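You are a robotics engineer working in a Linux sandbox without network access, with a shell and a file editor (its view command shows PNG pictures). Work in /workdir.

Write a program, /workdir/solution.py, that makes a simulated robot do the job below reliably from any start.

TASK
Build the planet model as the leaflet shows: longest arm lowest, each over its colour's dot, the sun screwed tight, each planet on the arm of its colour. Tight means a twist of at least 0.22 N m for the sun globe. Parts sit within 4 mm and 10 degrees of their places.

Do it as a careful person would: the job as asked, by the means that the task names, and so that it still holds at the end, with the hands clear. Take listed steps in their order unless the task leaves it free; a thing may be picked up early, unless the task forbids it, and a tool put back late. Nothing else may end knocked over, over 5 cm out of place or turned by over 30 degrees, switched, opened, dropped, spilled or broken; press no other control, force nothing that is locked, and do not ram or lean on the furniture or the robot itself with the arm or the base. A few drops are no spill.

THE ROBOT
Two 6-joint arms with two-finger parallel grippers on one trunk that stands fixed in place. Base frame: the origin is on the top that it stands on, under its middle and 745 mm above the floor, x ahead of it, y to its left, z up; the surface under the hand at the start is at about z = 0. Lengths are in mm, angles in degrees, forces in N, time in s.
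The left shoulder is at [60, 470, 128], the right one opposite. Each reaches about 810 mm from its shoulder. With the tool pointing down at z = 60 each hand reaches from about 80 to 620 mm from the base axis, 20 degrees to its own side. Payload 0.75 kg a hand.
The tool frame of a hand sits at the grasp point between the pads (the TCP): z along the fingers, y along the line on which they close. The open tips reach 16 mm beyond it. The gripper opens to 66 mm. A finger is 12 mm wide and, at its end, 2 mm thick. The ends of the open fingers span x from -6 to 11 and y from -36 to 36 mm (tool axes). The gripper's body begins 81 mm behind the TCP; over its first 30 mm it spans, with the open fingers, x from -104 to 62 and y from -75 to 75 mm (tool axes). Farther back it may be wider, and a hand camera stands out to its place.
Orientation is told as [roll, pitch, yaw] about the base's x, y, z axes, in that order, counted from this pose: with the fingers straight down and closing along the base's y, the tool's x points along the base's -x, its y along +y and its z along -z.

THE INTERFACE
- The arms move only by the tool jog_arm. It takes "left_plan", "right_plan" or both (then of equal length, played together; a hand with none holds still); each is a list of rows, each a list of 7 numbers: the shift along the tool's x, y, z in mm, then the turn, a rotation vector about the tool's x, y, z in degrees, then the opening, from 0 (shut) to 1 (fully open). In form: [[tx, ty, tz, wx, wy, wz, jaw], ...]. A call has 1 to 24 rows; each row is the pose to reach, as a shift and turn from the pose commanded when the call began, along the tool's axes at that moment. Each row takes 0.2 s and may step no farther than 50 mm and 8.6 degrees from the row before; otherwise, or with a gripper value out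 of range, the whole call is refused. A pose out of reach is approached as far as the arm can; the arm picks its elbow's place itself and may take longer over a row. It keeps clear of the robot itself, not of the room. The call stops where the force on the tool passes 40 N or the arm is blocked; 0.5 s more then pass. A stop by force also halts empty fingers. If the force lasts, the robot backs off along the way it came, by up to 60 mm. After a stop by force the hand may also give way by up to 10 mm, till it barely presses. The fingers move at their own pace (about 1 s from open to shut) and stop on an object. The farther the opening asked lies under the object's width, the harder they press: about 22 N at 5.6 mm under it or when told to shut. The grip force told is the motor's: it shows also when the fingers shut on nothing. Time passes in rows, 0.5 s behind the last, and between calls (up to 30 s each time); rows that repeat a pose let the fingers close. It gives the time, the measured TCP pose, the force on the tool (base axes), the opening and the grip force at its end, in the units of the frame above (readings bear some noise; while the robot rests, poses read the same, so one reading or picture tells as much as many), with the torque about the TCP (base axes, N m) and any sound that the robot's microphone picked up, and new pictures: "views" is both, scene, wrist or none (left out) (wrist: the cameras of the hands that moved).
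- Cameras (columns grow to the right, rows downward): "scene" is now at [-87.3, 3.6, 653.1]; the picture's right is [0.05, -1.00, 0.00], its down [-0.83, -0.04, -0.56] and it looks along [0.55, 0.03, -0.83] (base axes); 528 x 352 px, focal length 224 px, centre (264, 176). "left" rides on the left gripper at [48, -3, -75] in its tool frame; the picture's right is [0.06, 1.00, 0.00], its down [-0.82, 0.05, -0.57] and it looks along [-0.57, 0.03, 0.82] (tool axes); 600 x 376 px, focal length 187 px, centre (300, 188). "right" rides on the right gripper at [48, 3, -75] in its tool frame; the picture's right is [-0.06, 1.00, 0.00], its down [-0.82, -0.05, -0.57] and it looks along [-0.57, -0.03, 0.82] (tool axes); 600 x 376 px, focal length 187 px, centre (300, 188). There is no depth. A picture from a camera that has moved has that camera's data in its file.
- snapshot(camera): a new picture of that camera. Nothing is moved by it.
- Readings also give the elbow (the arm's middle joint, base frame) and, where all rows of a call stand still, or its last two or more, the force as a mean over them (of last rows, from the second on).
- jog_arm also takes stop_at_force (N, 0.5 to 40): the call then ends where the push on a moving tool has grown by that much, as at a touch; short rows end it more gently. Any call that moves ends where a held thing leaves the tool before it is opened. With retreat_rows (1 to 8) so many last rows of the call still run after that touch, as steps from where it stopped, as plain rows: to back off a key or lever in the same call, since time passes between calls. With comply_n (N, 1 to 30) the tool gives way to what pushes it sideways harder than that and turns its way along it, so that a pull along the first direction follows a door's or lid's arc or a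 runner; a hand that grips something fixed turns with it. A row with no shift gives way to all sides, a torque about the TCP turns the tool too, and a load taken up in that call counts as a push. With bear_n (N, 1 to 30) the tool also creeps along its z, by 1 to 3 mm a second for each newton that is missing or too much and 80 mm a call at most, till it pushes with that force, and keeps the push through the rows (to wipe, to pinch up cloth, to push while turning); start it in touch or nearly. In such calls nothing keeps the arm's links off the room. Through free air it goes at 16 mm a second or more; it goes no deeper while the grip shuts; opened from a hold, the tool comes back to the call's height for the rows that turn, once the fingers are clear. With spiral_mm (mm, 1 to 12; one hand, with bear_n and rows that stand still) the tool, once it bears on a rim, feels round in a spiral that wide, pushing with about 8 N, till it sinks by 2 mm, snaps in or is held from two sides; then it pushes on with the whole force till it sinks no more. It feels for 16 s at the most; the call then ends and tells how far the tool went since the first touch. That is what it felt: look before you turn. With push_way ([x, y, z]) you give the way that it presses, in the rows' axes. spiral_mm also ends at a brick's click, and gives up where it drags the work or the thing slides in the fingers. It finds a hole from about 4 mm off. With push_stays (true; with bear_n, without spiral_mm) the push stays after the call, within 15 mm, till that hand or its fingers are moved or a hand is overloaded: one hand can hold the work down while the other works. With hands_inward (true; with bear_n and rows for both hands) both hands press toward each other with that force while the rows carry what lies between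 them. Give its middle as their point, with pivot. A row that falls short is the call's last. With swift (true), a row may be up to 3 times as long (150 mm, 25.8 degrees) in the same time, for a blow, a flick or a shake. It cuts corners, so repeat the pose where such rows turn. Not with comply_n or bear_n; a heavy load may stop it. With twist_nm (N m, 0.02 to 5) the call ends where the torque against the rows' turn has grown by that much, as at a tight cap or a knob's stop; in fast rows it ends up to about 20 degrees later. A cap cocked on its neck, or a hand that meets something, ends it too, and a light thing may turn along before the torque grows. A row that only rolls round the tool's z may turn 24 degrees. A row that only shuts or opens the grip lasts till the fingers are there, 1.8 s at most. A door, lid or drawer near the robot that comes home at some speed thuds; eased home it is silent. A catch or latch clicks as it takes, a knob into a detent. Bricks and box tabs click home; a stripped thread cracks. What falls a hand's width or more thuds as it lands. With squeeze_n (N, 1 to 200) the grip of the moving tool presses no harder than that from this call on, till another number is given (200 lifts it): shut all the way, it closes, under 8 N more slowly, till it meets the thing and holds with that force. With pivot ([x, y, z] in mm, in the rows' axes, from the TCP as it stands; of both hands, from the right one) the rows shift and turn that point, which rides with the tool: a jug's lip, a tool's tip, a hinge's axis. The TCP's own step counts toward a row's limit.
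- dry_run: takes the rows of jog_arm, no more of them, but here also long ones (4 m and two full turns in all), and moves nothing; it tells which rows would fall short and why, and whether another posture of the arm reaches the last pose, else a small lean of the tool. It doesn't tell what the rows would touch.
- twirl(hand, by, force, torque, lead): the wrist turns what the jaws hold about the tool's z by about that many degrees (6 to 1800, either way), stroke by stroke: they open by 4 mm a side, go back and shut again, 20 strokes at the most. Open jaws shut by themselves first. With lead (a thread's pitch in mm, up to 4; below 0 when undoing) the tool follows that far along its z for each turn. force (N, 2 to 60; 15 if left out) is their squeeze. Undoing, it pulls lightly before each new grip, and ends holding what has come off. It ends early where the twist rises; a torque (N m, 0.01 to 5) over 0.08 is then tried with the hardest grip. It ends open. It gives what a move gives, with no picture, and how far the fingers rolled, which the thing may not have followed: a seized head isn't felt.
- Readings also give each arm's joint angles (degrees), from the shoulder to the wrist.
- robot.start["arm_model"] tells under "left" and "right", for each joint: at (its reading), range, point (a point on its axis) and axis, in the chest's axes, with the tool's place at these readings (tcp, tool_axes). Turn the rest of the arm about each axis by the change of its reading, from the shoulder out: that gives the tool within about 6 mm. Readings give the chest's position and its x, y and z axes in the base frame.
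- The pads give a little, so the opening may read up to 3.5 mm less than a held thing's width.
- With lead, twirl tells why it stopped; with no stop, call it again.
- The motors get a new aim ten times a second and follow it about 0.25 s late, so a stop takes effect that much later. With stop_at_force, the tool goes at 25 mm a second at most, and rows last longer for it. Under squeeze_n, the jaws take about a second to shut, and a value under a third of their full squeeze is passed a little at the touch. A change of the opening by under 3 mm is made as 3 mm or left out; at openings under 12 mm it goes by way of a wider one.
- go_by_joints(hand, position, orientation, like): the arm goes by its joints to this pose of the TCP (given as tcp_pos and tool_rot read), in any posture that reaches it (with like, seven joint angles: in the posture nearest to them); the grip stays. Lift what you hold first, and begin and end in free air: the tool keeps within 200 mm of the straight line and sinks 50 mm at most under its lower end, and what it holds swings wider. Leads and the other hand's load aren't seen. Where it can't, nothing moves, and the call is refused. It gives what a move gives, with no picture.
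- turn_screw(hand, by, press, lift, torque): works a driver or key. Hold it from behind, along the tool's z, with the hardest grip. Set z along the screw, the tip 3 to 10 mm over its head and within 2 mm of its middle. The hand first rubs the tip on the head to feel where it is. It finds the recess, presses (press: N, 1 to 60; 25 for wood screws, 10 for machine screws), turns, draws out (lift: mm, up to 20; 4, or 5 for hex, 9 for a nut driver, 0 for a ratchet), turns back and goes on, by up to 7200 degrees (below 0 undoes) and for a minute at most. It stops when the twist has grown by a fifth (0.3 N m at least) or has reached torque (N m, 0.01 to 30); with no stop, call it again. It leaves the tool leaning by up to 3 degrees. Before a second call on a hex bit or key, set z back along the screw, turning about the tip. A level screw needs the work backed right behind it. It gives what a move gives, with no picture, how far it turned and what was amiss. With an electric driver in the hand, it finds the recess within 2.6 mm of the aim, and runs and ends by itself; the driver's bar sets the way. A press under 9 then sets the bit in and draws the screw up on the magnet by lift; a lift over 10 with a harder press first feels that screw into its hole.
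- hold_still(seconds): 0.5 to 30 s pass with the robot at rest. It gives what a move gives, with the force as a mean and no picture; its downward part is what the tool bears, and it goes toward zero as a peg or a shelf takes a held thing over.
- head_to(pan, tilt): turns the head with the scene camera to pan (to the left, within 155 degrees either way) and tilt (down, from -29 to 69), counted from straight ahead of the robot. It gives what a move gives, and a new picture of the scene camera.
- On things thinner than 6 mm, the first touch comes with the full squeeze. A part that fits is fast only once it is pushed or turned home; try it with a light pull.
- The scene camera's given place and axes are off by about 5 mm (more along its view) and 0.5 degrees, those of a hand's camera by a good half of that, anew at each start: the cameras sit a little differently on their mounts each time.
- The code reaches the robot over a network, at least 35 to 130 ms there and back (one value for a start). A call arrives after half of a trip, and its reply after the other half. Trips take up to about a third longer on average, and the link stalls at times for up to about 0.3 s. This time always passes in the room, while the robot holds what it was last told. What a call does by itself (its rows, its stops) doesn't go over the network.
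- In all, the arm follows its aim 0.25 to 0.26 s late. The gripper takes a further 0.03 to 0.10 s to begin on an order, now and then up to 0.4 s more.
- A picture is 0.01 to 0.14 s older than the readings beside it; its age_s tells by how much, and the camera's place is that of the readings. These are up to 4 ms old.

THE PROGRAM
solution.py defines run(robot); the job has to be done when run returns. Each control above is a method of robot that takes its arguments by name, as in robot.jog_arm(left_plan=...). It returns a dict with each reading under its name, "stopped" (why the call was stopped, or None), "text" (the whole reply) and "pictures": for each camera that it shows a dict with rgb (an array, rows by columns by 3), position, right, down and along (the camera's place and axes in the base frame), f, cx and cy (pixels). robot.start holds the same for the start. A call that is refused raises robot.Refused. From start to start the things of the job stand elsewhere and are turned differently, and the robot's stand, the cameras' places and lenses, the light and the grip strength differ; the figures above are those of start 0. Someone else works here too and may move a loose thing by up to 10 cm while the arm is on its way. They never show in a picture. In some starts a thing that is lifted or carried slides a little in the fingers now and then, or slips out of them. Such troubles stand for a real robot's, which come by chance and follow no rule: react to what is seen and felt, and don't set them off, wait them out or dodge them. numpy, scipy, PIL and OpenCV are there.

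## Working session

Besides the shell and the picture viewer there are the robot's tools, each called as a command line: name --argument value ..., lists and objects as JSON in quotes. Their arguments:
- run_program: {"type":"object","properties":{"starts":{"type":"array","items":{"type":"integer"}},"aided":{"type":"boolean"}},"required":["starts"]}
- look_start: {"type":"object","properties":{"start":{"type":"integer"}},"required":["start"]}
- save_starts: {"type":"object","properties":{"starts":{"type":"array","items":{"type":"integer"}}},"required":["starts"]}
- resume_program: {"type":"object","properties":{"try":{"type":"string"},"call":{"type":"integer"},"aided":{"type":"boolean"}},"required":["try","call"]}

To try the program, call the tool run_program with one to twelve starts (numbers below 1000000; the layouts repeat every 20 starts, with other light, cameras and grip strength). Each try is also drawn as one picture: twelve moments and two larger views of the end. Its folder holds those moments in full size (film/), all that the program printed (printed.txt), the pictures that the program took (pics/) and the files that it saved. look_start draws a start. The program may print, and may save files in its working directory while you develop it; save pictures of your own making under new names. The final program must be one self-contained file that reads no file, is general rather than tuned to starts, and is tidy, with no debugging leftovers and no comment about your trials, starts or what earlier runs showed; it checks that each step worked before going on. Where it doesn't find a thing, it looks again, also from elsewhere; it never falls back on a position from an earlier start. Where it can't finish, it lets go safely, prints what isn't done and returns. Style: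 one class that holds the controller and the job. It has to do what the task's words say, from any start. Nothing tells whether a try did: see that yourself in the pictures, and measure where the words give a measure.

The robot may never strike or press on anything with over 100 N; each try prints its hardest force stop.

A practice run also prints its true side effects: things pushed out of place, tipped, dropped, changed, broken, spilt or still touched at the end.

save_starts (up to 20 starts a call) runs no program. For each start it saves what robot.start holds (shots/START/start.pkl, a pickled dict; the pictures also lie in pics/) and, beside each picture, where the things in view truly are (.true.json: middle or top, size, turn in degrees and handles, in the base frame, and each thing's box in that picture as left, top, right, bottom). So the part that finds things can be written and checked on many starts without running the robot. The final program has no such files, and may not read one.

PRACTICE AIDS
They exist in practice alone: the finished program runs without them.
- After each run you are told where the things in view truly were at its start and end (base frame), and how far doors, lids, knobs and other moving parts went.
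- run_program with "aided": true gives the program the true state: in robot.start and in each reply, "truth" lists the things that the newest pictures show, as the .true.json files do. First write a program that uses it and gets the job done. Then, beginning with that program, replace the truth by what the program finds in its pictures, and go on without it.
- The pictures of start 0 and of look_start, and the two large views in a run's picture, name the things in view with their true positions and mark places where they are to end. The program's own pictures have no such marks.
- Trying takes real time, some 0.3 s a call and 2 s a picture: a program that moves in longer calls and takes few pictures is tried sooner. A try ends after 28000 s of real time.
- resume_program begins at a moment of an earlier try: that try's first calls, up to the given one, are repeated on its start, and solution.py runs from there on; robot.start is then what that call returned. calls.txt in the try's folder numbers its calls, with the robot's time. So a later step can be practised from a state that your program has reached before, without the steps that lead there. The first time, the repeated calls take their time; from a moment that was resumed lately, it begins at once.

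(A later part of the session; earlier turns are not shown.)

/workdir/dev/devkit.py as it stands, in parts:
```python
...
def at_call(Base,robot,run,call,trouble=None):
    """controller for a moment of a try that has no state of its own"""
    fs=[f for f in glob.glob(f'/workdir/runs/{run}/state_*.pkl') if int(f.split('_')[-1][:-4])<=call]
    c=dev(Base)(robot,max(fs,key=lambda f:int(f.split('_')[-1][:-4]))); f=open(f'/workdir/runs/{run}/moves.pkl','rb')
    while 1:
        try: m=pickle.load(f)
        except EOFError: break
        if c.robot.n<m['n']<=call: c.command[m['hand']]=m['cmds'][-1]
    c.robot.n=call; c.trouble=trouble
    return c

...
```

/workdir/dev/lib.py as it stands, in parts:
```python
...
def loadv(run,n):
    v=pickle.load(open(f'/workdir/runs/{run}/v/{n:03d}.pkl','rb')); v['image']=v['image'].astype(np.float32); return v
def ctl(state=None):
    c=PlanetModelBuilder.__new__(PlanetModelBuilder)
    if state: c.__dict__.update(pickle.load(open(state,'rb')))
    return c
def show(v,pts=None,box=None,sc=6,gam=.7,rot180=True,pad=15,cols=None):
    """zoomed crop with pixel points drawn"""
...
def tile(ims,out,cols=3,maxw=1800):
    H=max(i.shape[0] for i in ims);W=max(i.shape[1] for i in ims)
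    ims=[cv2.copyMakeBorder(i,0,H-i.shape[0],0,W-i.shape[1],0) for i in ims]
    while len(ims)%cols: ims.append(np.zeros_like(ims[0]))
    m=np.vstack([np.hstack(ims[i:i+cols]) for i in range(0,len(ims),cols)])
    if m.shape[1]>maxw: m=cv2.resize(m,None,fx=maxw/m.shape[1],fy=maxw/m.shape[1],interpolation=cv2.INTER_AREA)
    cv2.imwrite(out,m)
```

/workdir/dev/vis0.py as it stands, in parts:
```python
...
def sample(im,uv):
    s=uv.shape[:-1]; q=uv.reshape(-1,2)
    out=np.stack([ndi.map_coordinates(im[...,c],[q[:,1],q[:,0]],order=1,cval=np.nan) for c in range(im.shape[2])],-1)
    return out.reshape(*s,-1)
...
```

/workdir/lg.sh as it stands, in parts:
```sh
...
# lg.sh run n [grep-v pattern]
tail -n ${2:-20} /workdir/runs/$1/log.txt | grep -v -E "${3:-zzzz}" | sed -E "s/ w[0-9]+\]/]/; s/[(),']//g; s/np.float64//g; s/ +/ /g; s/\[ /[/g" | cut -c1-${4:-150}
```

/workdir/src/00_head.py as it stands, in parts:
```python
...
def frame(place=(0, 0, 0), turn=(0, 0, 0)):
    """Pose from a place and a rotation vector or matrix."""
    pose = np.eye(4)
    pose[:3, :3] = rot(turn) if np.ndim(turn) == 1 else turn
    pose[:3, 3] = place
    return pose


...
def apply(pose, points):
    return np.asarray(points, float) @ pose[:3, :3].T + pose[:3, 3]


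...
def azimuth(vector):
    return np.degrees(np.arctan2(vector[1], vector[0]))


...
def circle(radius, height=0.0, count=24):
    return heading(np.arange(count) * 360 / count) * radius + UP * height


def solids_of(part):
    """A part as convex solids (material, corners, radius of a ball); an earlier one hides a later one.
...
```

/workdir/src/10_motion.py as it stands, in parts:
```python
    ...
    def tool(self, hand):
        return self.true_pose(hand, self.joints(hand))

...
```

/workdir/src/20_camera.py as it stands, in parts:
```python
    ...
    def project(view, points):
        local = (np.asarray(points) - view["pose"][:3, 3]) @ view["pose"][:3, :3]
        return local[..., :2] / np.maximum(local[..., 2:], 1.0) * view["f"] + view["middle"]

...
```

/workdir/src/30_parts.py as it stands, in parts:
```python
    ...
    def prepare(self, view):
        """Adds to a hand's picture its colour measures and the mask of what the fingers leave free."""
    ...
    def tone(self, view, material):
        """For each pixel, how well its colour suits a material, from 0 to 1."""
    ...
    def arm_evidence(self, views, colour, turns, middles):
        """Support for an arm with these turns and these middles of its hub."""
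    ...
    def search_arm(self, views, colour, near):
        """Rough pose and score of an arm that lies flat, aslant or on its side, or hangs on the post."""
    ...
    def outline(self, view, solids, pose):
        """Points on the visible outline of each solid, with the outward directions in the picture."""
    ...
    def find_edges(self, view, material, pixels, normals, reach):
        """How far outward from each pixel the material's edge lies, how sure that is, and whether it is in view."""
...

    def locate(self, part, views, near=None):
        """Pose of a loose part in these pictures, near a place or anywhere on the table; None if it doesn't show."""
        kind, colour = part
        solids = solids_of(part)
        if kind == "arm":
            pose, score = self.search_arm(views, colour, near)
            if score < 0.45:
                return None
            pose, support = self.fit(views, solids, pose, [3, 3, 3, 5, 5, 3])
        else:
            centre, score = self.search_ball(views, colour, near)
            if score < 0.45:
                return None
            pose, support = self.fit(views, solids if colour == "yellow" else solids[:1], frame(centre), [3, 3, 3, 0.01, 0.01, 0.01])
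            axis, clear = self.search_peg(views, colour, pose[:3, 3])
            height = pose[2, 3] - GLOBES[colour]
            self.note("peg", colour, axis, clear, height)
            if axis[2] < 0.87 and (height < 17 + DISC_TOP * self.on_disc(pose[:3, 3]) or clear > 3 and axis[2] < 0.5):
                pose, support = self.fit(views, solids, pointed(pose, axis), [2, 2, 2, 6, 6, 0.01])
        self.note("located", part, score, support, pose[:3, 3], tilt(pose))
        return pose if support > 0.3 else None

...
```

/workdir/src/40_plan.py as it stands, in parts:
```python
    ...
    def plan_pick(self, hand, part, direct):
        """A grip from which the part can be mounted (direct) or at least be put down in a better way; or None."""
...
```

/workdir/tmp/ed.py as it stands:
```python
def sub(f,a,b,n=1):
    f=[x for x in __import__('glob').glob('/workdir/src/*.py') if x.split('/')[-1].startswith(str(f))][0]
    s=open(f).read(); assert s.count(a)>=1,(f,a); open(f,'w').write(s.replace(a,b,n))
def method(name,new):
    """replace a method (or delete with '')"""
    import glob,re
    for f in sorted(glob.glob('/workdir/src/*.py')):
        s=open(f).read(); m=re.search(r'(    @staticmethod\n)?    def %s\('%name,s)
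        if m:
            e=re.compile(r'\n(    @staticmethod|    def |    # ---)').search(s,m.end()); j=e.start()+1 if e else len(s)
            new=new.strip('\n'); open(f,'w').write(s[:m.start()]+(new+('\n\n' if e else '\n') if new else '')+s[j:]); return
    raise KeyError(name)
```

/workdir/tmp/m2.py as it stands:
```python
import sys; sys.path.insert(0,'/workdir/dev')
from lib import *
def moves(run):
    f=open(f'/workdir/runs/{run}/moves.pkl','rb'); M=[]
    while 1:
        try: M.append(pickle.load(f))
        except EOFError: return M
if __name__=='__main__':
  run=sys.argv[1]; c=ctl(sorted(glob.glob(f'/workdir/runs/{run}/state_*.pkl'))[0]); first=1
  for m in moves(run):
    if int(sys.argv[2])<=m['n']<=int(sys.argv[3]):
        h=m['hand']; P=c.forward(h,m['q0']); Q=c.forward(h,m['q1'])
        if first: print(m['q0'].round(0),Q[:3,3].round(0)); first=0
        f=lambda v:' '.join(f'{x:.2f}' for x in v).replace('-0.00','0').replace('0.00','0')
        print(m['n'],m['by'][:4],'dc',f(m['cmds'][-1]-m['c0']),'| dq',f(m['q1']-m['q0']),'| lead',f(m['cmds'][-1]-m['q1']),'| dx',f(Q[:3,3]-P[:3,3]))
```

View /workdir/runs/035_start2/film.png

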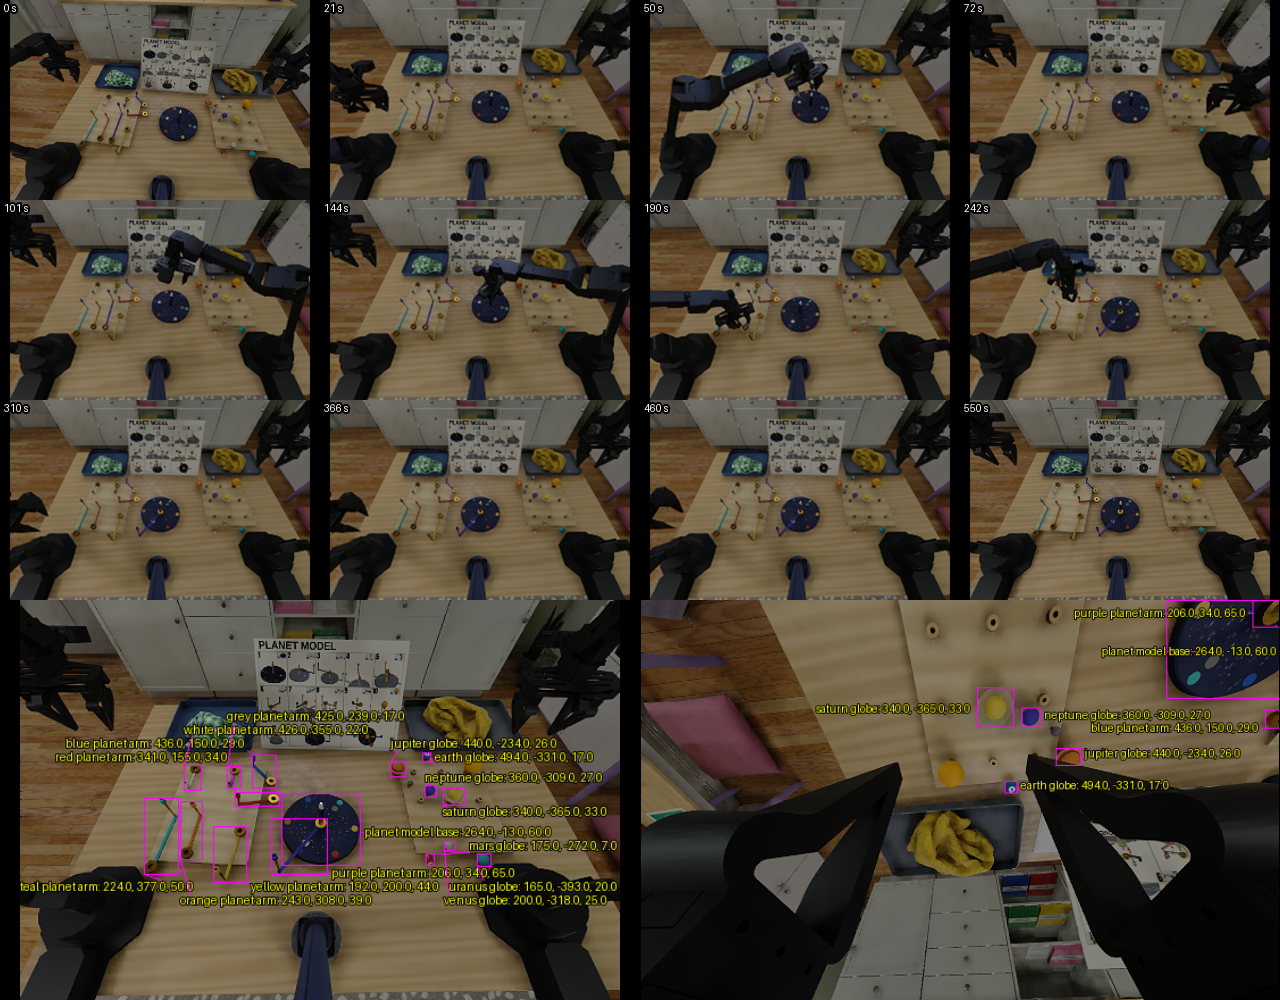

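```bash
cd /workdir && sed -n '100,128p' runs/035_start2/texts.txt | cut -c1-330 | awk '{k=$0; sub(/^[0-9]+ /,"",k); if(k!=p)print; p=k}' | head -12; cat dev/lib.py; cat tmp/t1.py
```

```text
100 jog_arm left joints allow a turn about the tool's z of: [130.0, -210.0]
101 jog_arm left joints allow a turn about the tool's z of: [60.0, -290.0]
102 dry_run left hand would fall short: row 9, 10 (row 9: the arm would meet the robot's body; short by 9.0 mm and 0.0 degrees; no clear posture reaches the last pose from here; it does with the tool turned by [-2.0, 15.0, 0.0] degrees about the base axes)
104 dry_run every row is in reach
105 dry_run left hand would fall short: row 9, 10 (row 9: the arm would meet the robot's body; short by 69.0 mm and 1.0 degrees; no clear posture reaches the last pose from here)
106 dry_run left hand would fall short: row 9, 10 (row 9: the arm would meet the robot's body; short by 9.0 mm and 0.0 degrees; no clear posture reaches the last pose from here; it does with the tool turned by [-2.0, 15.0, 0.0] degrees about the base axes)
107 dry_run left hand would fall short: row 9, 10 (row 9: the arm would meet the robot's body; short by 68.0 mm and 1.0 degrees; no clear posture reaches the last pose from here)
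108 dry_run every row is in reach
110 dry_run left hand would fall short: row 9, 10 (row 9: the arm would meet the robot's body; short by 69.0 mm and 1.0 degrees; no clear posture reaches the last pose from here)
111 dry_run left hand would fall short: row 9, 10 (row 9: the arm would meet the robot's body; short by 68.0 mm and 1.0 degrees; no clear posture reaches the last pose from here)
112 dry_run every row is in reach
113 dry_run left hand would fall short: row 9, 10 (row 9: the arm would meet the robot's body; short by 67.0 mm and 1.0 degrees; no clear posture reaches the last pose from here)
import sys,pickle,glob,json
sys.path.insert(0,'/workdir/dev')
import devkit,cv2,numpy as np
ns,_=devkit.load(); globals().update(ns)
def loadv(run,n):
    v=pickle.load(open(f'/workdir/runs/{run}/v/{n:03d}.pkl','rb')); v['image']=v['image'].astype(np.float32); return v
def ctl(state=None):
    c=PlanetModelBuilder.__new__(PlanetModelBuilder)
    if state: c.__dict__.update(pickle.load(open(state,'rb')))
    return c
def show(v,pts=None,box=None,sc=6,gam=.7,rot180=True,pad=15,cols=None):
    """zoomed crop with pixel points drawn"""
    im=v['image']; H,W=im.shape[:2]
    if box is None:
        P=np.vstack(pts); P=P[np.isfinite(P).all(1)]; box=[max(0,int(P[:,0].min())-pad),max(0,int(P[:,1].min())-pad),min(W,int(P[:,0].max())+pad),min(H,int(P[:,1].max())+pad)]
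    c=(255*(np.clip(im[box[1]:box[3],box[0]:box[2],::-1],0,255)/255)**gam).astype('u1')
    c=cv2.resize(c,None,fx=sc,fy=sc,interpolation=cv2.INTER_CUBIC)
    cols=cols or [(0,255,0),(0,0,255),(255,0,255),(255,255,0),(0,255,255)]
    for i,P in enumerate(pts or []):
        for p in np.reshape(P,(-1,2)):
            if np.isfinite(p).all() and abs(p).max()<5000: cv2.circle(c,tuple(np.round(((p-box[:2]+.5)*sc-.5)*16).astype(int).tolist()),16,cols[i%len(cols)],-1,cv2.LINE_AA,4)
    return np.ascontiguousarray(c[::-1,::-1]) if rot180 and v['camera']!='scene' else c
def tile(ims,out,cols=3,maxw=1800):
    H=max(i.shape[0] for i in ims);W=max(i.shape[1] for i in ims)
    ims=[cv2.copyMakeBorder(i,0,H-i.shape[0],0,W-i.shape[1],0) for i in ims]
    while len(ims)%cols: ims.append(np.zeros_like(ims[0]))
    m=np.vstack([np.hstack(ims[i:i+cols]) for i in range(0,len(ims),cols)])
    if m.shape[1]>maxw: m=cv2.resize(m,None,fx=maxw/m.shape[1],fy=maxw/m.shape[1],interpolation=cv2.INTER_AREA)
    cv2.imwrite(out,m)
import sys; sys.path.insert(0,'/workdir/tmp')
from p1 import *
import os
# offline planning check
def setup(s):
    st=pickle.load(open(f'/workdir/shots/{s}/start.pkl','rb'))
    class R:
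        start=st
        def dry_run(**k): return {'text':'ok'}
    c=PlanetModelBuilder(R); f=f'/workdir/data/loose{s}.pkl'
    if not os.path.exists(f):
        c0,D=load(s); c.white,c.base=c0.white,c0.base
        for p in PARTS:
            P=c.locate(p,D['left' if p[0]=='arm' else 'right']['survey'])
            if P is None: print('none',p)
            else: c.loose[p]=P
        c.board=c.find_globe_board(D['right']['survey'])
        pickle.dump((c.base,c.loose,c.board),open(f,'wb'))
    c.base,c.loose,c.board=pickle.load(open(f,'rb')); c.boards={'globe':c.board,'arm':c.find_arm_board()}; c.base=c.good_stands()[0]
    return c
if __name__=='__main__':
  for s in map(int,sys.argv[1:]):
    c=setup(s); o=[f"board {c.board[:2,3].round()} {azimuth(c.board[:3,0]):.0f} base {c.base[:2,3]} {azimuth(c.base[:3,0]):.0f} {c.overreach(c.base).max():.0f}"]
    for p in PARTS:
        if p not in c.loose: continue
        h='left' if p[0]=='arm' else 'right'; t0=time.time(); k=''
        pl=c.plan_pick(h,p,True)
        if pl is None: k='*'; pl=c.plan_pick(h,p,False)
        if k or tilt(c.loose[p])>5: o.append(f"{p[1][:3]}{k} "+(f'FAIL n{len(list(c.picks(h,p,False)))} {c.loose[p][:3,3].round()} {c.loose[p][:3,2]}' if pl is None else f"{azimuth(-pl[0][:3,0]):.0f}/{np.degrees(np.arcsin(-pl[0][2,0])):.0f}")+(f" t{tilt(c.loose[p]):.0f}" if tilt(c.loose[p])>5 else '')+(f" {time.time()-t0:.0f}s" if time.time()-t0>2 else ''))
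        c.mounted[p]=c.seat_of(p)
        del c.loose[p]
    print(s,' | '.join(o))
```

```bash
cd /workdir && cat > tmp/d1.py <<'E'
import sys; sys.path.insert(0,'/workdir/dev')
from lib import *
def replay(run,call,first):
    c=ctl(f'/workdir/runs/{run}/state_{call}.pkl')
    T=[l.split(' ',2) for l in open(f'/workdir/runs/{run}/texts.txt')]
    it=iter([t[2] for t in T if int(t[0])>=first and t[1]=='dry_run'])
    class R:
        def dry_run(**k):
            t=next(it); c.last=t; return {'text':t}
    c.robot=R; return c
def desc(hand,tool): return f"p{tool[:3,3].round()} way {azimuth(-tool[:3,0]+tool[:3,2]*tool[2,0]):.0f} lean {np.degrees(np.arcsin(-tool[2,0])):.0f} r{norm(tool[:2,3]-SHOULDER[hand][:2]):.0f}"
if __name__=='__main__':
    run,call,first,hand,kind,col=sys.argv[1:7]; part=(kind,col)
    c=replay(run,int(call),int(first)); P=c.permitted
    def perm(hand,tool,op):
        c.last=''; r=P(hand,tool,op); print('  perm',desc(hand,tool),round(op),r,c.last[28:110].strip()); return r
    c.permitted=perm
    print(c.loose[part].round(2), c.base[:3,3], azimuth(c.base[:3,0]))
    for d in (True,False): print(d,c.plan_pick(hand,part,d))
E
python tmp/d1.py 035_start2 128 102 left arm teal | awk '!s[$0]++' | head -50
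```

```text
[[  0.99   0.11  -0.01 150.38]
 [ -0.11   0.99   0.01 379.01]
 [  0.01  -0.01   1.     8.43]
 [  0.     0.     0.     1.  ]] [259.93 -17.2   -0.33] 143.40011266012863
  perm p[150. 379.  27.] way -36 lean 1 r128 40 False row 9, 10 (row 9: the arm would meet the robot's body; short by 9.0 mm and 0.0 deg
  perm p[150. 379.  27.] way -36 lean 1 r128 34 False row 9, 10 (row 9: the arm would meet the robot's body; short by 9.0 mm and 0.0 deg
  perm p[152. 378.  28.] way -36 lean -9 r131 40 True 
  perm p[150. 379.  27.] way 24 lean 0 r128 40 False row 9, 10 (row 9: the arm would meet the robot's body; short by 69.0 mm and 1.0 de
  perm p[150. 379.  27.] way -36 lean 1 r128 30 False row 9, 10 (row 9: the arm would meet the robot's body; short by 9.0 mm and 0.0 deg
  perm p[153. 380.  28.] way 24 lean -10 r129 40 False row 9, 10 (row 9: the arm would meet the robot's body; short by 68.0 mm and 1.0 de
  perm p[152. 378.  28.] way -36 lean -9 r131 34 True 
  perm p[155. 376.  28.] way -36 lean -19 r133 40 True 
  perm p[150. 379.  27.] way 24 lean 0 r128 34 False row 9, 10 (row 9: the arm would meet the robot's body; short by 69.0 mm and 1.0 de
  perm p[153. 380.  28.] way 24 lean -10 r129 34 False row 9, 10 (row 9: the arm would meet the robot's body; short by 68.0 mm and 1.0 de
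  perm p[152. 378.  28.] way -36 lean -9 r131 30 True 
  perm p[155. 381.  28.] way 23 lean -20 r130 40 False row 9, 10 (row 9: the arm would meet the robot's body; short by 67.0 mm and 1.0 de
  perm p[150. 379.  27.] way 24 lean 0 r128 30 False row 9, 10 (row 9: the arm would meet the robot's body; short by 69.0 mm and 1.0 de
  perm p[153. 380.  28.] way 24 lean -10 r129 30 False row 9, 10 (row 9: the arm would meet the robot's body; short by 68.0 mm and 1.0 de
  perm p[155. 376.  28.] way -36 lean -19 r133 34 True 
  perm p[155. 381.  28.] way 23 lean -20 r130 34 False row 9, 10 (row 9: the arm would meet the robot's body; short by 67.0 mm and 1.0 de
  perm p[155. 376.  28.] way -36 lean -19 r133 30 True 
  perm p[155. 381.  28.] way 23 lean -20 r130 30 False row 9, 10 (row 9: the arm would meet the robot's body; short by 67.0 mm and 1.0 de
  perm p[150. 379.  27.] way -156 lean -0 r128 40 False row 9, 10 (row 9: the arm would meet the robot's body; short by 69.0 mm and 1.0 de
  perm p[150. 379.  27.] way -156 lean -0 r128 34 False row 9, 10 (row 9: the arm would meet the robot's body; short by 69.0 mm and 1.0 de
  perm p[153. 380.  28.] way -156 lean 10 r129 40 False row 9, 10 (row 9: the arm would meet the robot's body; short by 70.0 mm and 1.0 de
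  perm p[150. 379.  27.] way -156 lean -0 r128 30 False row 9, 10 (row 9: the arm would meet the robot's body; short by 69.0 mm and 1.0 de
  perm p[153. 380.  28.] way -156 lean 10 r129 34 False row 9, 10 (row 9: the arm would meet the robot's body; short by 70.0 mm and 1.0 de
  perm p[155. 381.  28.] way -157 lean 20 r130 40 False row 9, 10 (row 9: the arm would meet the robot's body; short by 70.0 mm and 1.0 de
  perm p[153. 380.  28.] way -156 lean 10 r129 30 False row 9, 10 (row 9: the arm would meet the robot's body; short by 70.0 mm and 1.0 de
  perm p[155. 381.  28.] way -157 lean 20 r130 34 False row 9, 10 (row 9: the arm would meet the robot's body; short by 70.0 mm and 1.0 de
  perm p[155. 381.  28.] way -157 lean 20 r130 30 False row 9, 10 (row 9: the arm would meet the robot's body; short by 70.0 mm and 1.0 de
True None
  perm p[289. 363.  98.] way -96 lean 1 r253 28 True 
  perm p[290. 363.  98.] way -66 lean 1 r253 28 True 
  perm p[291. 364.  98.] way -36 lean 1 r254 28 True 
  perm p[288. 360.  97.] way -96 lean -14 r254 28 True 
  perm p[290. 366.  98.] way 54 lean -0 r252 28 True 
  perm p[289. 367.  98.] way 84 lean -1 r251 28 True 
  perm p[291. 366.  98.] way 24 lean 0 r253 28 True 
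  perm p[291. 360.  97.] way -66 lean -14 r256 28 True 
  perm p[291. 364.  98.] way -6 lean 0 r254 28 True 
  perm p[293. 362.  97.] way -36 lean -14 r257 28 True 
  perm p[288. 365.  98.] way -36 lean 16 r251 28 True 
  perm p[288. 366.  98.] way -66 lean 16 r251 28 True 
  perm p[289. 366.  98.] way -97 lean 16 r252 28 True 
False None
```

```bash
cd /workdir && awk '{c=substr($1,3)+0; if(c>=325&&c<=397) print}' runs/035_start16/log.txt | grep -vE "STATE|sighting|peg|globe" | sed -E "s/ t[0-9]+ w[0-9]+\]/]/; s/[(),']//g; s/np.float64//g; s/ +/ /g; s/\[ /[/g; s/ \]/]/g" | cut -c1-130; cat tmp/v2.py
```

```text
[c325 v74] down [0.42 -0.54 1.26] [7.2 -19.4 1.9]
[c326 v74] down [0.44 -0.45 -0.46] [4.1 -12.1 14.8]
[c330 v75] mounted arm red [0.01 -0.15 0.68] [0.48 0.3 0.3] 0.63
[c333 v77] located arm blue 0.93 0.54 [397.14 251.22 2.03] 5.01
[c335 v78] pick arm blue [397.14 251.22 2.03] [395.39 251.27 1.89] [396.92 251.19 2.32] 0.52 6.61
[c341 v78] at grip [-0.3 -0.01 -0.46]
[c342 v78] gripped arm blue 0.0 11.5 25.7
[c342 v78] TROUBLE the fingers missed the blue arm
[c348 v80] located arm blue 0.96 0.59 [406.04 250.33 2.37] 7.7
[c350 v81] pick arm blue [406.04 250.33 2.37] [405.85 250.81 3.54] [406.02 250.37 2.88] 0.67 8.44
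[c356 v81] at grip [-0.21 -0.28 -0.53]
[c357 v81] gripped arm blue 0.0 11.5 25.9
[c357 v81] TROUBLE the fingers missed the blue arm
[c363 v83] located arm blue 0.97 0.57 [406.33 250.44 0.89] 7.39
[c365 v84] pick arm blue [406.33 250.44 0.89] [407.14 250.6 1.3] [406.34 250.41 1.49] 0.5 7.17
[c373 v84] at grip [-0.22 0.44 0.38]
[c374 v84] gripped arm blue 0.0 11.5 25.7
[c374 v84] TROUBLE the fingers missed the blue arm
[c380 v86] located arm blue 0.81 0.76 [412.42 241.79 13.31] 88.16
[c383 v87] pick arm blue [412.42 241.79 13.31] [411.33 240.41 13.74] [412.35 241.05 12.39] 0.85 87.32
[c392 v87] at grip [0.95 0.25 -0.24]
[c393 v87] gripped arm blue 10.8 11.5 32.6
[c396 v88] held arm blue [-29. -79.16 18.02] [0.97 -0. -0.26] 89.56 0.72 10.8 0
[c396 v88] TROUBLE there is no place to put the blue arm down
import sys; sys.path.insert(0,'/workdir/dev')
from lib import *
# v2.py run:view[:x0,y0,x1,y1[:scale]] ...
ims=[]
for a in sys.argv[1:]:
    w=a.split(':'); v=loadv(w[0],int(w[1])); box=list(map(int,w[2].split(','))) if len(w)>2 and w[2] else [0,0,*v['image'].shape[1::-1]]
    ims.append(show(v,[],box=box,sc=float(w[3]) if len(w)>3 else 600/(box[2]-box[0])))
tile(ims,'/workdir/tmp/m1.png',min(3,len(ims)))
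```

```bash
cd /workdir && python tmp/v2.py 035_start16:76:150,40,450,240 035_start16:77:150,40,450,240 035_start16:78:150,40,450,240 035_start16:81:150,40,450,240 035_start16:84:150,40,450,240 035_start16:88:100,20,500,290
```

```text
(no output)
```

View /workdir/tmp/m1.png

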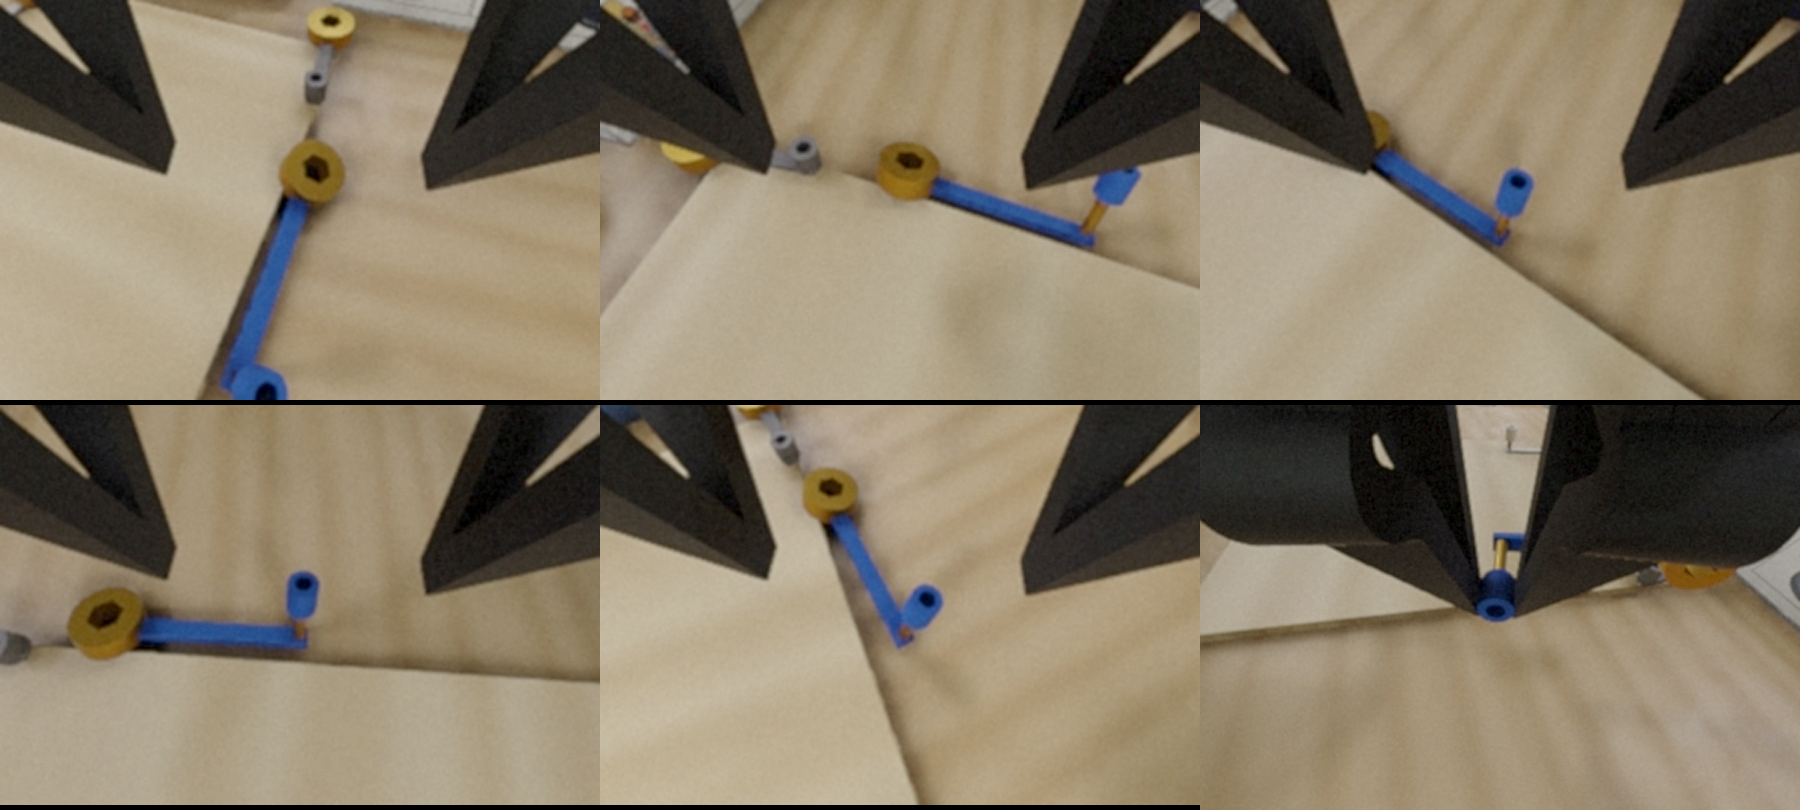

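```bash
cd /workdir && cat > tmp/d2.py <<'E'
import sys; sys.path.insert(0,'/workdir/dev')
from lib import *
run='035_start16'; c=ctl(f'/workdir/runs/{run}/state_342.pkl'); part=('arm','blue')
for ns_ in ((76,77),(79,80),(82,83)):
    V=[loadv(run,n) for n in ns_]
    P,s=c.search_arm(V,'blue',np.array([400,251,2.])); print(s,P[:3,3],Rotation.from_matrix(P[:3,:3]).as_euler('ZYX',True))
    for r in (-36,-24,-12,0,12,24,36):
        Q=P@frame(UP*5.5,[r,0,0])@frame(-UP*5.5)
        e=c.arm_evidence(V,'blue',Q[None,:3,:3],apply(Q,[[0,0,5.5]]))
        F,su=c.fit(V,solids_of(part),Q,[3,3,3,5,5,3]); print('  ',r,e,round(su,2),F[:3,3],Rotation.from_matrix(F[:3,:3]).as_euler('ZYX',True))
E
python tmp/d2.py; grep -h "located ('arm" runs/035*/log.txt | awk '{c=substr($1,3)+0; if(c>45) print}' | sed -E "s/.*located//; s/[(),']//g; s/\[[^]]*\]//" | awk '{print $3,$4,$5}' | sort -k2 -n | head -20 | tr '\n' ';'
```

```text
0.9323700388139351 [397.68 251.59   0.68] [177.64  -0.17  -1.38]
   -36 [0.77] 0.83 [396.38 253.18   4.52] [177.21   2.77 -21.68]
   -24 [0.87] 0.83 [396.36 253.18   4.52] [177.22   2.74 -21.65]
   -12 [0.9] 0.82 [396.39 253.14   4.45] [177.2    2.68 -21.6 ]
   0 [0.94] 0.54 [397.24 251.13   1.33] [175.59  -1.32  -5.38]
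   12 [0.78] 0.48 [396.77 251.57   3.24] [176.51   1.11   6.41]
   24 [0.73] 0.35 [397.71 249.84   2.3 ] [177.79   5.2   16.63]
   36 [0.64] 0.3 [397.03 248.6    4.59] [177.14   7.68  29.77]
0.9580936340070588 [407.17 250.31  -0.83] [178.95   0.27  -0.06]
   -36 [0.77] 0.85 [405.49 252.     4.3 ] [177.92   2.18 -20.9 ]
   -24 [0.78] 0.84 [405.5  251.99   4.29] [177.94   2.22 -20.85]
   -12 [0.94] 0.85 [405.49 251.99   4.32] [177.96   2.23 -20.76]
   0 [0.96] 0.6 [405.99 250.39   2.47] [176.62  -0.15  -8.23]
   12 [0.77] 0.37 [406.94 249.3    1.98] [178.86   4.58  12.86]
   24 [0.67] 0.36 [406.84 249.07   2.07] [178.72   4.81  14.51]
   36 [0.58] 0.3 [406.51 247.58   4.03] [177.76   6.54  32.01]
0.9667703503982937 [407.85 250.45  -0.43] [-176.75    0.01    0.05]
   -36 [0.74] 0.8 [405.61 252.48   3.85] [-177.36    2.53  -20.71]
   -24 [0.87] 0.78 [405.63 252.47   3.82] [-177.34    2.55  -20.64]
   -12 [0.93] 0.79 [405.58 252.44   3.75] [-177.51    2.07  -20.57]
   0 [0.97] 0.57 [406.33 250.44   0.86] [-179.24   -1.57   -7.17]
   12 [0.81] 0.49 [405.97 250.66   2.92] [-178.28    1.21   10.49]
   24 [0.68] 0.35 [406.85 249.35   1.98] [-177.29    4.44   17.06]
   36 [0.5] 0.32 [407.26 248.32   2.96] [-176.54    8.37   25.64]
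0.68 0.37 0.6;0.93 0.49 3.52;0.89 0.51 18.73;0.93 0.54 5.01;0.93 0.56 3.74;0.97 0.57 7.39;0.96 0.59 7.7;0.94 0.62 0.29;0.7 0.68 0.57;0.95 0.68 0.77;0.81 0.74 1.59;0.96 0.74 12.71;0.95 0.75 12.83;0.96 0.75 1.72;0.81 0.76 88.16;0.94 0.76 0.99;0.93 0.77 0.45;0.93 0.77 12.81;0.96 0.77 0.99;0.81 0.78 88.46;
```

```bash
cd /workdir && python - <<'E'
import sys; sys.path.insert(0,'/workdir/tmp')
from ed import *
sub(30,"""            pose, support = self.fit(views, solids, pose, [3, 3, 3, 5, 5, 3])
""","""            pose, support = self.fit_arm(views, part, pose)
""")
sub(30,"""    def locate(self""","""    def fit_arm(self, views, part, guess):
        \"\"\"Fits a loose arm; where the outline suits badly, also as it would lie tipped on an edge.\"\"\"
        middle, spread = frame(UP * HUB_HEIGHT / 2), [3, 3, 3, 5, 5, 3]
        best = self.fit(views, solids_of(part), guess, spread)
        for roll, pitch in ((0, 0), (15, 0), (-15, 0), (0, 8), (0, -8), (32, 0), (-32, 0), (0, 18), (0, -18)):
            if best[1] < 0.74:
                tipped = best[0] @ middle @ frame(turn=[roll, pitch, 0]) @ inv(middle)
                best = max(best, self.fit(views, solids_of(part), tipped, spread), key=lambda fit: fit[1])
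        return best

    def locate(self""")
E
cat > tmp/d3.py <<'E'
import sys,re; sys.path.insert(0,'/workdir/dev')
from lib import *
import time
for run in sorted(glob.glob('/workdir/runs/035*')):
    for l in open(run+'/log.txt'):
        m=re.match(r"\[c(\d+) v(\d+).*located \('arm', '(\w+)'\) (\S+) (\S+) \[(.*)\] (\S+)",l)
        if m and int(m[1])>45 and float(m[5])<0.74:
            f=min((f for f in glob.glob(run+'/state_*') if int(f.split('_')[-1][:-4])>=int(m[1])),key=lambda f:int(f.split('_')[-1][:-4]))
            c=ctl(f); V=[loadv(run.split('/')[-1],n) for n in (int(m[2])-1,int(m[2]))]
            c.note=lambda *w: print(run[-7:],m[2],m[3],m[5],m[6],'->',round(w[3],2),w[4],end=' '); t=time.time()
            P=c.locate(('arm',m[3]),V,np.array(m[6].split(),float)); print(Rotation.from_matrix(P[:3,:3]).as_euler('ZYX',True).round(),round(time.time()-t,1))
E
python tmp/d3.py
```

```text
_start1 82 blue 0.62 452.29 232.24   7.52 -> 0.62 [452.3  232.24   7.51] [178.  -0.   0.] 1.1
start10 82 blue 0.68 457.15 221.06   7.46 -> 0.69 [457.15 221.05   7.44] [-180.   -0.    1.] 1.0
start16 77 blue 0.54 397.14 251.22   2.03 -> 0.83 [396.38 253.18   4.51] [177.   3. -22.] 0.6
start16 80 blue 0.59 406.04 250.33   2.37 -> 0.83 [405.49 252.03   4.3 ] [178.   2. -21.] 0.6
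start16 83 blue 0.57 406.33 250.44   0.89 -> 0.8 [405.62 252.48   3.81] [-177.    2.  -21.] 0.6
_start7 83 blue 0.56 466.25 181.25   7.27 -> 0.61 [466.37 181.61   7.46] [178.  -0.   0.] 1.1Traceback (most recent call last):
  File "/workdir/tmp/d3.py", line 11, in <module>
    P=c.locate(('arm',m[3]),V,np.array(m[6].split(),float)); print(Rotation.from_matrix(P[:3,:3]).as_euler('ZYX',True).round(),round(time.time()-t,1))
                                                                                        ~^^^^^^^
TypeError: 'NoneType' object is not subscriptable
```

```bash
cd /workdir && sed -i "s/print(Rotation.from_matrix(P\[:3,:3\]).as_euler('ZYX',True).round(),/print(run[-7:]+m[2] if P is None else Rotation.from_matrix(P[:3,:3]).as_euler('ZYX',True).round(),/" tmp/d3.py && python tmp/d3.py | tail -n +7; grep -n "located ('arm" runs/035_start9/log.txt | tail -n +9 | sed -E "s/[(),']//g; s/ +/ /g" | cut -c1-120
```

```text
_start878 0.2
_start8 78 white 0.68 483.81 362.5    6.72 -> 0.4 [506.99 359.89   4.17] [179.  15.  -1.] 0.3
_start8 80 blue 0.49 484.44 188.65   6.01 -> 0.55 [484.63 188.9    6.33] [-180.   -0.    1.] 1.1
_start9 63 orange 0.51 296.76 281.54   7.26 -> 0.95 [297.44 283.11   8.07] [-153.    0.    1.] 0.3
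52:[c69 v34 t195 w323] located arm purple 0.97 0.86 [138.53 379.06 0.28] 0.43
61:[c115 v39 t243 w397] located arm purple 0.94 0.94 [130.94 220.29 -0.26] 0.06
82:[c152 v47 t311 w513] located arm teal 0.92 0.91 [207.86 359.86 7.91] 0.37
102:[c181 v55 t365 w598] located arm yellow 0.96 0.93 [208.56 185.83 7.89] 0.4
122:[c215 v63 t424 w701] located arm orange 0.89 0.51 [296.76 281.54 7.26] 18.73
131:[c241 v68 t479 w791] located arm orange 0.94 0.91 [149.69 256.45 1.77] 8.58
151:[c270 v76 t533 w887] located arm red 0.97 0.9 [468. 302.47 7.77] 0.24
170:[c303 v84 t594 w987] located arm blue 0.95 0.75 [459.01 130.86 2.73] 12.83
175:[c319 v87 t630 w1029] located arm blue 0.96 0.74 [459.36 130.68 2.84] 12.71
195:[c376 v95 t716 w1180] located arm white 0.94 0.82 [467.93 360.41 7.78] 0.74
223:[c434 v105 t808 w1354] located arm grey 0.91 0.9 [468.08 244.37 7.77] 0.47
```

```bash
cd /workdir && grep -E "located \('arm|TROUBLE" runs/035_start8/log.txt | sed -E "s/ t[0-9]+ w[0-9]+\]/]/; s/[(),']//g; s/ +/ /g" | cut -c1-100 | sed -n '1,24p'; grep -E "'sun'\)|peg sun" runs/035_start8/log.txt | sed -E "s/ t[0-9]+ w[0-9]+\]/]/; s/[(),']//g; s/ +/ /g" | cut -c1-120 | head -8
```

```text
[c38 v29] located arm purple 0.94 0.82 [223.9 244.86 8.09] 0.19
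[c38 v29] located arm teal 0.94 0.81 [223.77 360.61 7.86] 0.5
[c38 v29] located arm yellow 0.94 0.86 [224.07 186.92 7.99] 0.37
[c38 v29] located arm orange 0.91 0.85 [130.21 292.17 -0.48] 0.15
[c38 v29] located arm red 0.82 0.78 [483.72 304.25 6.82] 0.23
[c38 v29] located arm blue 0.64 0.26 [484.11 188.24 7.29] 0.85
[c38 v29] located arm white 0.66 0.49 [223.88 244.98 7.58] 2.5
[c38 v29] located arm grey 0.82 0.67 [484.01 246.21 6.94] 1.17
[c64 v34] located arm purple 0.93 0.79 [224.32 244.65 6.95] 0.94
[c100 v42] located arm teal 0.92 0.89 [223.06 360.69 6.92] 0.51
[c144 v50] located arm yellow 0.96 0.85 [224.82 186.92 7.27] 0.71
[c191 v58] located arm orange 0.93 0.91 [130.42 292.23 -0.36] 0.4
[c241 v66] located arm red 0.96 0.88 [483.78 305.15 6.23] 0.5
[c290 v78] located arm blue 0.68 0.37 [484.31 188.38 6.9 ] 0.6
[c290 v78] located arm white 0.7 0.68 [483.81 362.5 6.72] 0.57
[c290 v78] located arm grey 0.81 0.74 [484.23 246.08 7.29] 1.59
[c293 v80] located arm blue 0.93 0.49 [484.44 188.65 6.01] 3.52
[c355 v92] located arm white 0.93 0.81 [483.08 363.07 6.24] 0.73
[c400 v100] located arm grey 0.93 0.82 [484.1 246.99 6.31] 0.55
[c437 v108] TROUBLE the sun isnt where it was
[c650 v149] TROUBLE the grey globe has moved in the fingers
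[c658 v152] TROUBLE the grey globe has moved in the fingers
[c906 v206] TROUBLE the teal globe has moved in the fingers
[c917 v210] TROUBLE the teal globe isnt where it was
[c38 v29] peg sun [ 0.31 -0.25 0.91] 0.52 21.68
[c38 v29] located globe sun 0.81 0.85 [ 441.34 -445.72 45.68] 0.0
[c446 v114] peg sun [ 0.04 -0.27 0.96] 0.5 22.06
[c446 v114] located globe sun 0.81 0.88 [ 382.39 -454.55 46.06] 0.0
[c449 v116] peg sun [0. 0. 1.] 0.0 22.39
[c449 v116] located globe sun 0.86 0.93 [ 382.63 -454.35 46.39] 0.0
[c451 v117] pick globe sun [ 382.63 -454.35 46.39] [ 382.6 -454.35 46.57] [ 382.63 -454.35 46.51] 0.81 0.0
[c456 v117] gripped globe sun 44.8 48.0 29.4
```

```bash
cd /workdir && cat tmp/a2.py; cat > tmp/d4.py <<'E'
import sys,re; sys.path.insert(0,'/workdir/dev')
from lib import *
# measured hue/strength of each part at its pick view, per run
for run in sorted(glob.glob('/workdir/runs/'+sys.argv[1])):
    o=[]; seen=set(); S=sorted((int(f.split('_')[-1][:-4]),f) for f in glob.glob(run+'/state_*'))
    for l in open(run+'/log.txt'):
        m=re.match(r"\[c(\d+) v(\d+).*held \('(\w+)', '(\w+)'\)",l)
        if m and (m[3],m[4]) not in seen and m[3]==sys.argv[2]:
            part=(m[3],m[4]); seen.add(part); c=ctl(next(f for n,f in S if n>=int(m[1]))); v=loadv(run.split('/')[-1],int(m[2])-1)
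            if part not in c.loose: continue
            c.prepare(v); P=c.loose[part]
            pts=apply(P,np.linspace([22,0,3],[ARMS[part[1]][0]-8,0,3],12)) if part[0]=='arm' else P[:3,3]+circle(GLOBES[part[1]]*.5,0,12)
            px=c.project(v,pts); px=px[c.sample(v['free'],px)>.9]
            b,r,bl=[np.median(c.sample(x,px)) for x in v['measures']]
            o.append(f"{part[1][:2]} {np.degrees(np.arctan2(bl,r)):.0f}/{np.hypot(r,bl):.1f}/{b:.1f}/{np.median(c.sample(c.tone(v,part[1]),px)):.1f}")
    print(run.split('_')[-1][5:],' '.join(o))
E
python tmp/d4.py '035*' arm 2>/dev/null; python tmp/d4.py '035*' globe 2>/dev/null
```

```text
import sys; sys.path.insert(0,'/workdir/tmp')
from m2 import *
def edges(c,v,part,P):
    g,b=[np.zeros((0,2))],[np.zeros((0,2))]
    for m,p,nn in c.outline(v,solids_of(part),P):
        px=c.project(v,apply(P,p)); off,sure,sh=c.find_edges(v,m,px,nn,1.2); k=(sure>.3)&(abs(off)<1); g.append(px[k]); b.append(px[sh&~k])
    return np.vstack(g),np.vstack(b)
if __name__=='__main__':
  ims=[]
  for run,st,n in (('031_start4',372,85),('031_start4',372,86),('031_start5',286,62),('031_start5',286,63)):
    c=ctl(f'runs/{run}/state_{st}.pkl'); v=loadv(run,n); part,g=c.held['left']
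    for P,s in (c.fit([v],solids_of(part),v['tool']@g,[2, 1, 2, 0.7, 4, 1.5], (3, 2, 1.5, 1.2),v['tool']),c.see_arm(v,part,v['tool']@g)):
        e=edges(c,v,part,P); print(n,s,len(e[0]),len(e[1]),(inv(v['tool'])@P)[:3,2]); ims.append(show(v,e,box=[200,100,400,340],sc=2.2))
  tile(ims,'tmp/m1.png',4)
1 pu 84/1.0/-0.6/1.0 te 175/1.1/-0.4/1.0 ye -83/1.0/-0.4/1.0 or -55/0.8/-0.6/1.0 re -10/1.2/-0.9/1.0 bl 139/1.2/-0.8/1.0 wh 119/0.0/0.0/1.0 gr 89/0.1/-0.5/1.0
10 pu 84/0.9/-0.5/1.0 te -176/1.1/-1.3/1.0 ye -83/0.9/-0.4/1.0 or -58/0.8/-0.5/1.0 re -11/1.2/-0.9/1.0 bl 139/1.2/-0.8/1.0 wh 128/0.0/0.1/1.0 gr 92/0.1/-0.5/1.0
16 pu 84/1.0/-0.7/1.0 te 176/1.0/-0.4/1.0 ye -84/1.1/-0.5/1.0 or -57/0.8/-0.6/1.0 re -10/1.1/-0.8/1.0 bl 133/1.1/-1.5/1.0
18 pu 84/1.0/-0.6/1.0 te 175/1.0/-0.5/1.0 ye -84/0.9/-0.3/1.0 or -56/0.8/-0.5/1.0 re -11/1.2/-0.9/1.0 bl 140/1.2/-0.7/1.0 wh 146/0.0/0.2/0.9 gr 95/0.1/-0.4/0.9
2 pu 85/1.0/-0.6/1.0
3 pu 83/0.9/-0.7/1.0 te 175/0.9/-0.5/1.0 ye -84/1.2/-0.6/1.0 or -57/0.8/-0.5/1.0 re -12/1.2/-1.0/1.0 bl 136/1.1/-0.9/1.0 wh 167/0.0/0.0/1.0 gr 85/0.0/-0.5/1.0
6 pu 83/0.9/-0.6/1.0 te 174/0.9/-0.3/1.0 ye -83/0.9/-0.3/1.0 or -57/0.8/-0.5/1.0 re -10/1.2/-1.0/1.0 bl 136/1.1/-1.0/1.0 wh 111/0.0/0.1/0.9 gr 87/0.1/-0.5/1.0
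7 pu 82/0.9/-0.7/1.0 te 174/0.8/-0.3/1.0 ye -83/0.9/-0.4/1.0 or -61/1.0/-0.8/1.0 re -13/1.2/-1.0/1.0 bl 138/1.1/-0.8/1.0 wh 122/0.0/0.1/1.0 gr 70/0.0/-0.5/1.0
8 pu 84/0.9/-0.6/1.0 te 173/0.9/-0.3/1.0 ye -84/0.9/-0.4/1.0 or -60/1.0/-0.7/1.0 re -11/1.3/-1.0/1.0 bl 139/1.2/-0.8/1.0 wh 121/0.0/0.1/1.0 gr 89/0.1/-0.5/1.0
9 pu 84/1.1/-0.8/1.0 te 174/0.9/-0.4/1.0 ye -83/1.0/-0.4/1.0 or -58/0.8/-0.7/1.0 re -10/1.2/-0.8/1.0 bl 135/1.2/-1.0/1.0 wh 109/0.0/0.1/1.0 gr 80/0.1/-0.6/1.0
1 su -81/1.9/-0.8/1.0 gr -102/0.0/-0.7/0.9 wh -108/0.0/-0.1/0.3 bl 151/1.0/-1.1/1.0 re -11/1.4/-1.5/1.0 or -60/1.1/-0.9/1.0 ye -84/1.2/-0.7/1.0 te 177/1.1/-0.5/1.0 pu 82/1.1/-0.9/1.0
10 su -81/1.8/-0.8/1.0 gr 40/0.0/-0.6/1.0 wh -115/0.0/-0.1/0.9 bl 140/1.0/-0.8/1.0 or -60/1.0/-0.9/1.0 ye -84/1.2/-0.7/1.0 te 178/1.1/-0.7/1.0 pu 82/1.0/-0.9/1.0 re 1/1.3/-1.4/1.0
16 
18 su -81/1.9/-0.9/0.9 gr -70/0.0/-0.7/1.0 wh -90/0.1/-0.2/0.8 bl 140/1.1/-0.9/1.0 re -11/1.1/-1.2/1.0 or -61/0.9/-0.7/1.0 ye -84/1.2/-0.8/1.0 te -180/1.2/-0.9/1.0 pu 82/1.0/-1.0/1.0
2 
3 su -81/1.9/-0.9/1.0 gr -73/0.1/-0.9/1.0 wh -84/0.1/-0.2/0.7 bl 141/1.1/-1.1/1.0 re -11/1.4/-1.7/1.0 or -58/1.0/-0.7/1.0 ye -83/1.2/-0.8/1.0 te 179/1.1/-0.7/1.0 pu 81/1.1/-1.0/1.0
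6 su -78/1.7/-1.0/1.0 gr -86/0.0/-0.7/1.0 wh -86/0.1/-0.2/0.5 bl 144/0.9/-0.9/1.0 re -11/1.3/-1.3/1.0 or -57/1.1/-1.1/1.0 ye -84/1.1/-0.7/1.0 te 178/1.1/-0.6/1.0 pu 83/1.0/-0.9/1.0
7 su -81/1.9/-0.8/0.9 gr -68/0.0/-0.8/1.0 wh -102/0.1/-0.1/0.1 bl 146/1.0/-0.9/1.0 or -60/1.0/-1.0/0.9 ye -84/1.3/-0.8/1.0 te 180/1.1/-0.7/1.0 pu 81/1.0/-1.0/1.0 re 4/0.3/-0.4/1.0
8 su -80/1.8/-0.8/1.0 gr -59/0.0/-0.8/1.0 wh -91/0.1/-0.3/0.9 bl 148/1.0/-1.0/1.0 re -12/1.4/-1.5/1.0 or -58/1.0/-0.8/1.0 ye -84/1.2/-0.8/1.0 te 176/1.2/-0.8/1.0 pu 82/1.0/-1.0/1.0
9 su -80/1.7/-0.8/1.0 gr -73/0.0/-0.7/1.0 wh -109/0.0/0.1/0.1 bl 142/1.1/-1.0/1.0 re -12/1.1/-1.0/1.0 or -59/1.0/-0.8/1.0 ye -84/1.1/-0.6/1.0 te 173/1.2/-0.7/1.0 pu 83/1.0/-0.9/1.0
```

```bash
cd /workdir && cat > tmp/d5.py <<'E'
import sys; sys.path.insert(0,'/workdir/dev')
from lib import *
def edges(c,v,part,P):
    g,b=[np.zeros((0,2))],[np.zeros((0,2))]
    for m,p,nn in c.outline(v,solids_of(part),P):
        px=c.project(v,apply(P,p)); off,sure,sh=c.find_edges(v,m,px,nn,1.2); k=(sure>.3)&(abs(off)<1); g.append(px[k]); b.append(px[sh&~k])
    return np.vstack(g),np.vstack(b)
def state(run,call,after=True):
    S=sorted((int(f.split('_')[-1][:-4]),f) for f in glob.glob(f'/workdir/runs/{run}/state_*'))
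    return ctl(next(f for n,f in S if n>=call) if after else [f for n,f in S if n<=call][-1])
if __name__=='__main__':
    run='035_start8'; c=state(run,290); part=('arm','blue'); P=c.loose[part]; ims=[]
    for n in (74,79,80):
        v=loadv(run,n); e=edges(c,v,part,P); print(len(e[0]),len(e[1])); ims.append(show(v,e,sc=4))
    tile(ims,'tmp/m1.png',3)
E
python tmp/d5.py
```

```text
38 71
120 213
141 141
```

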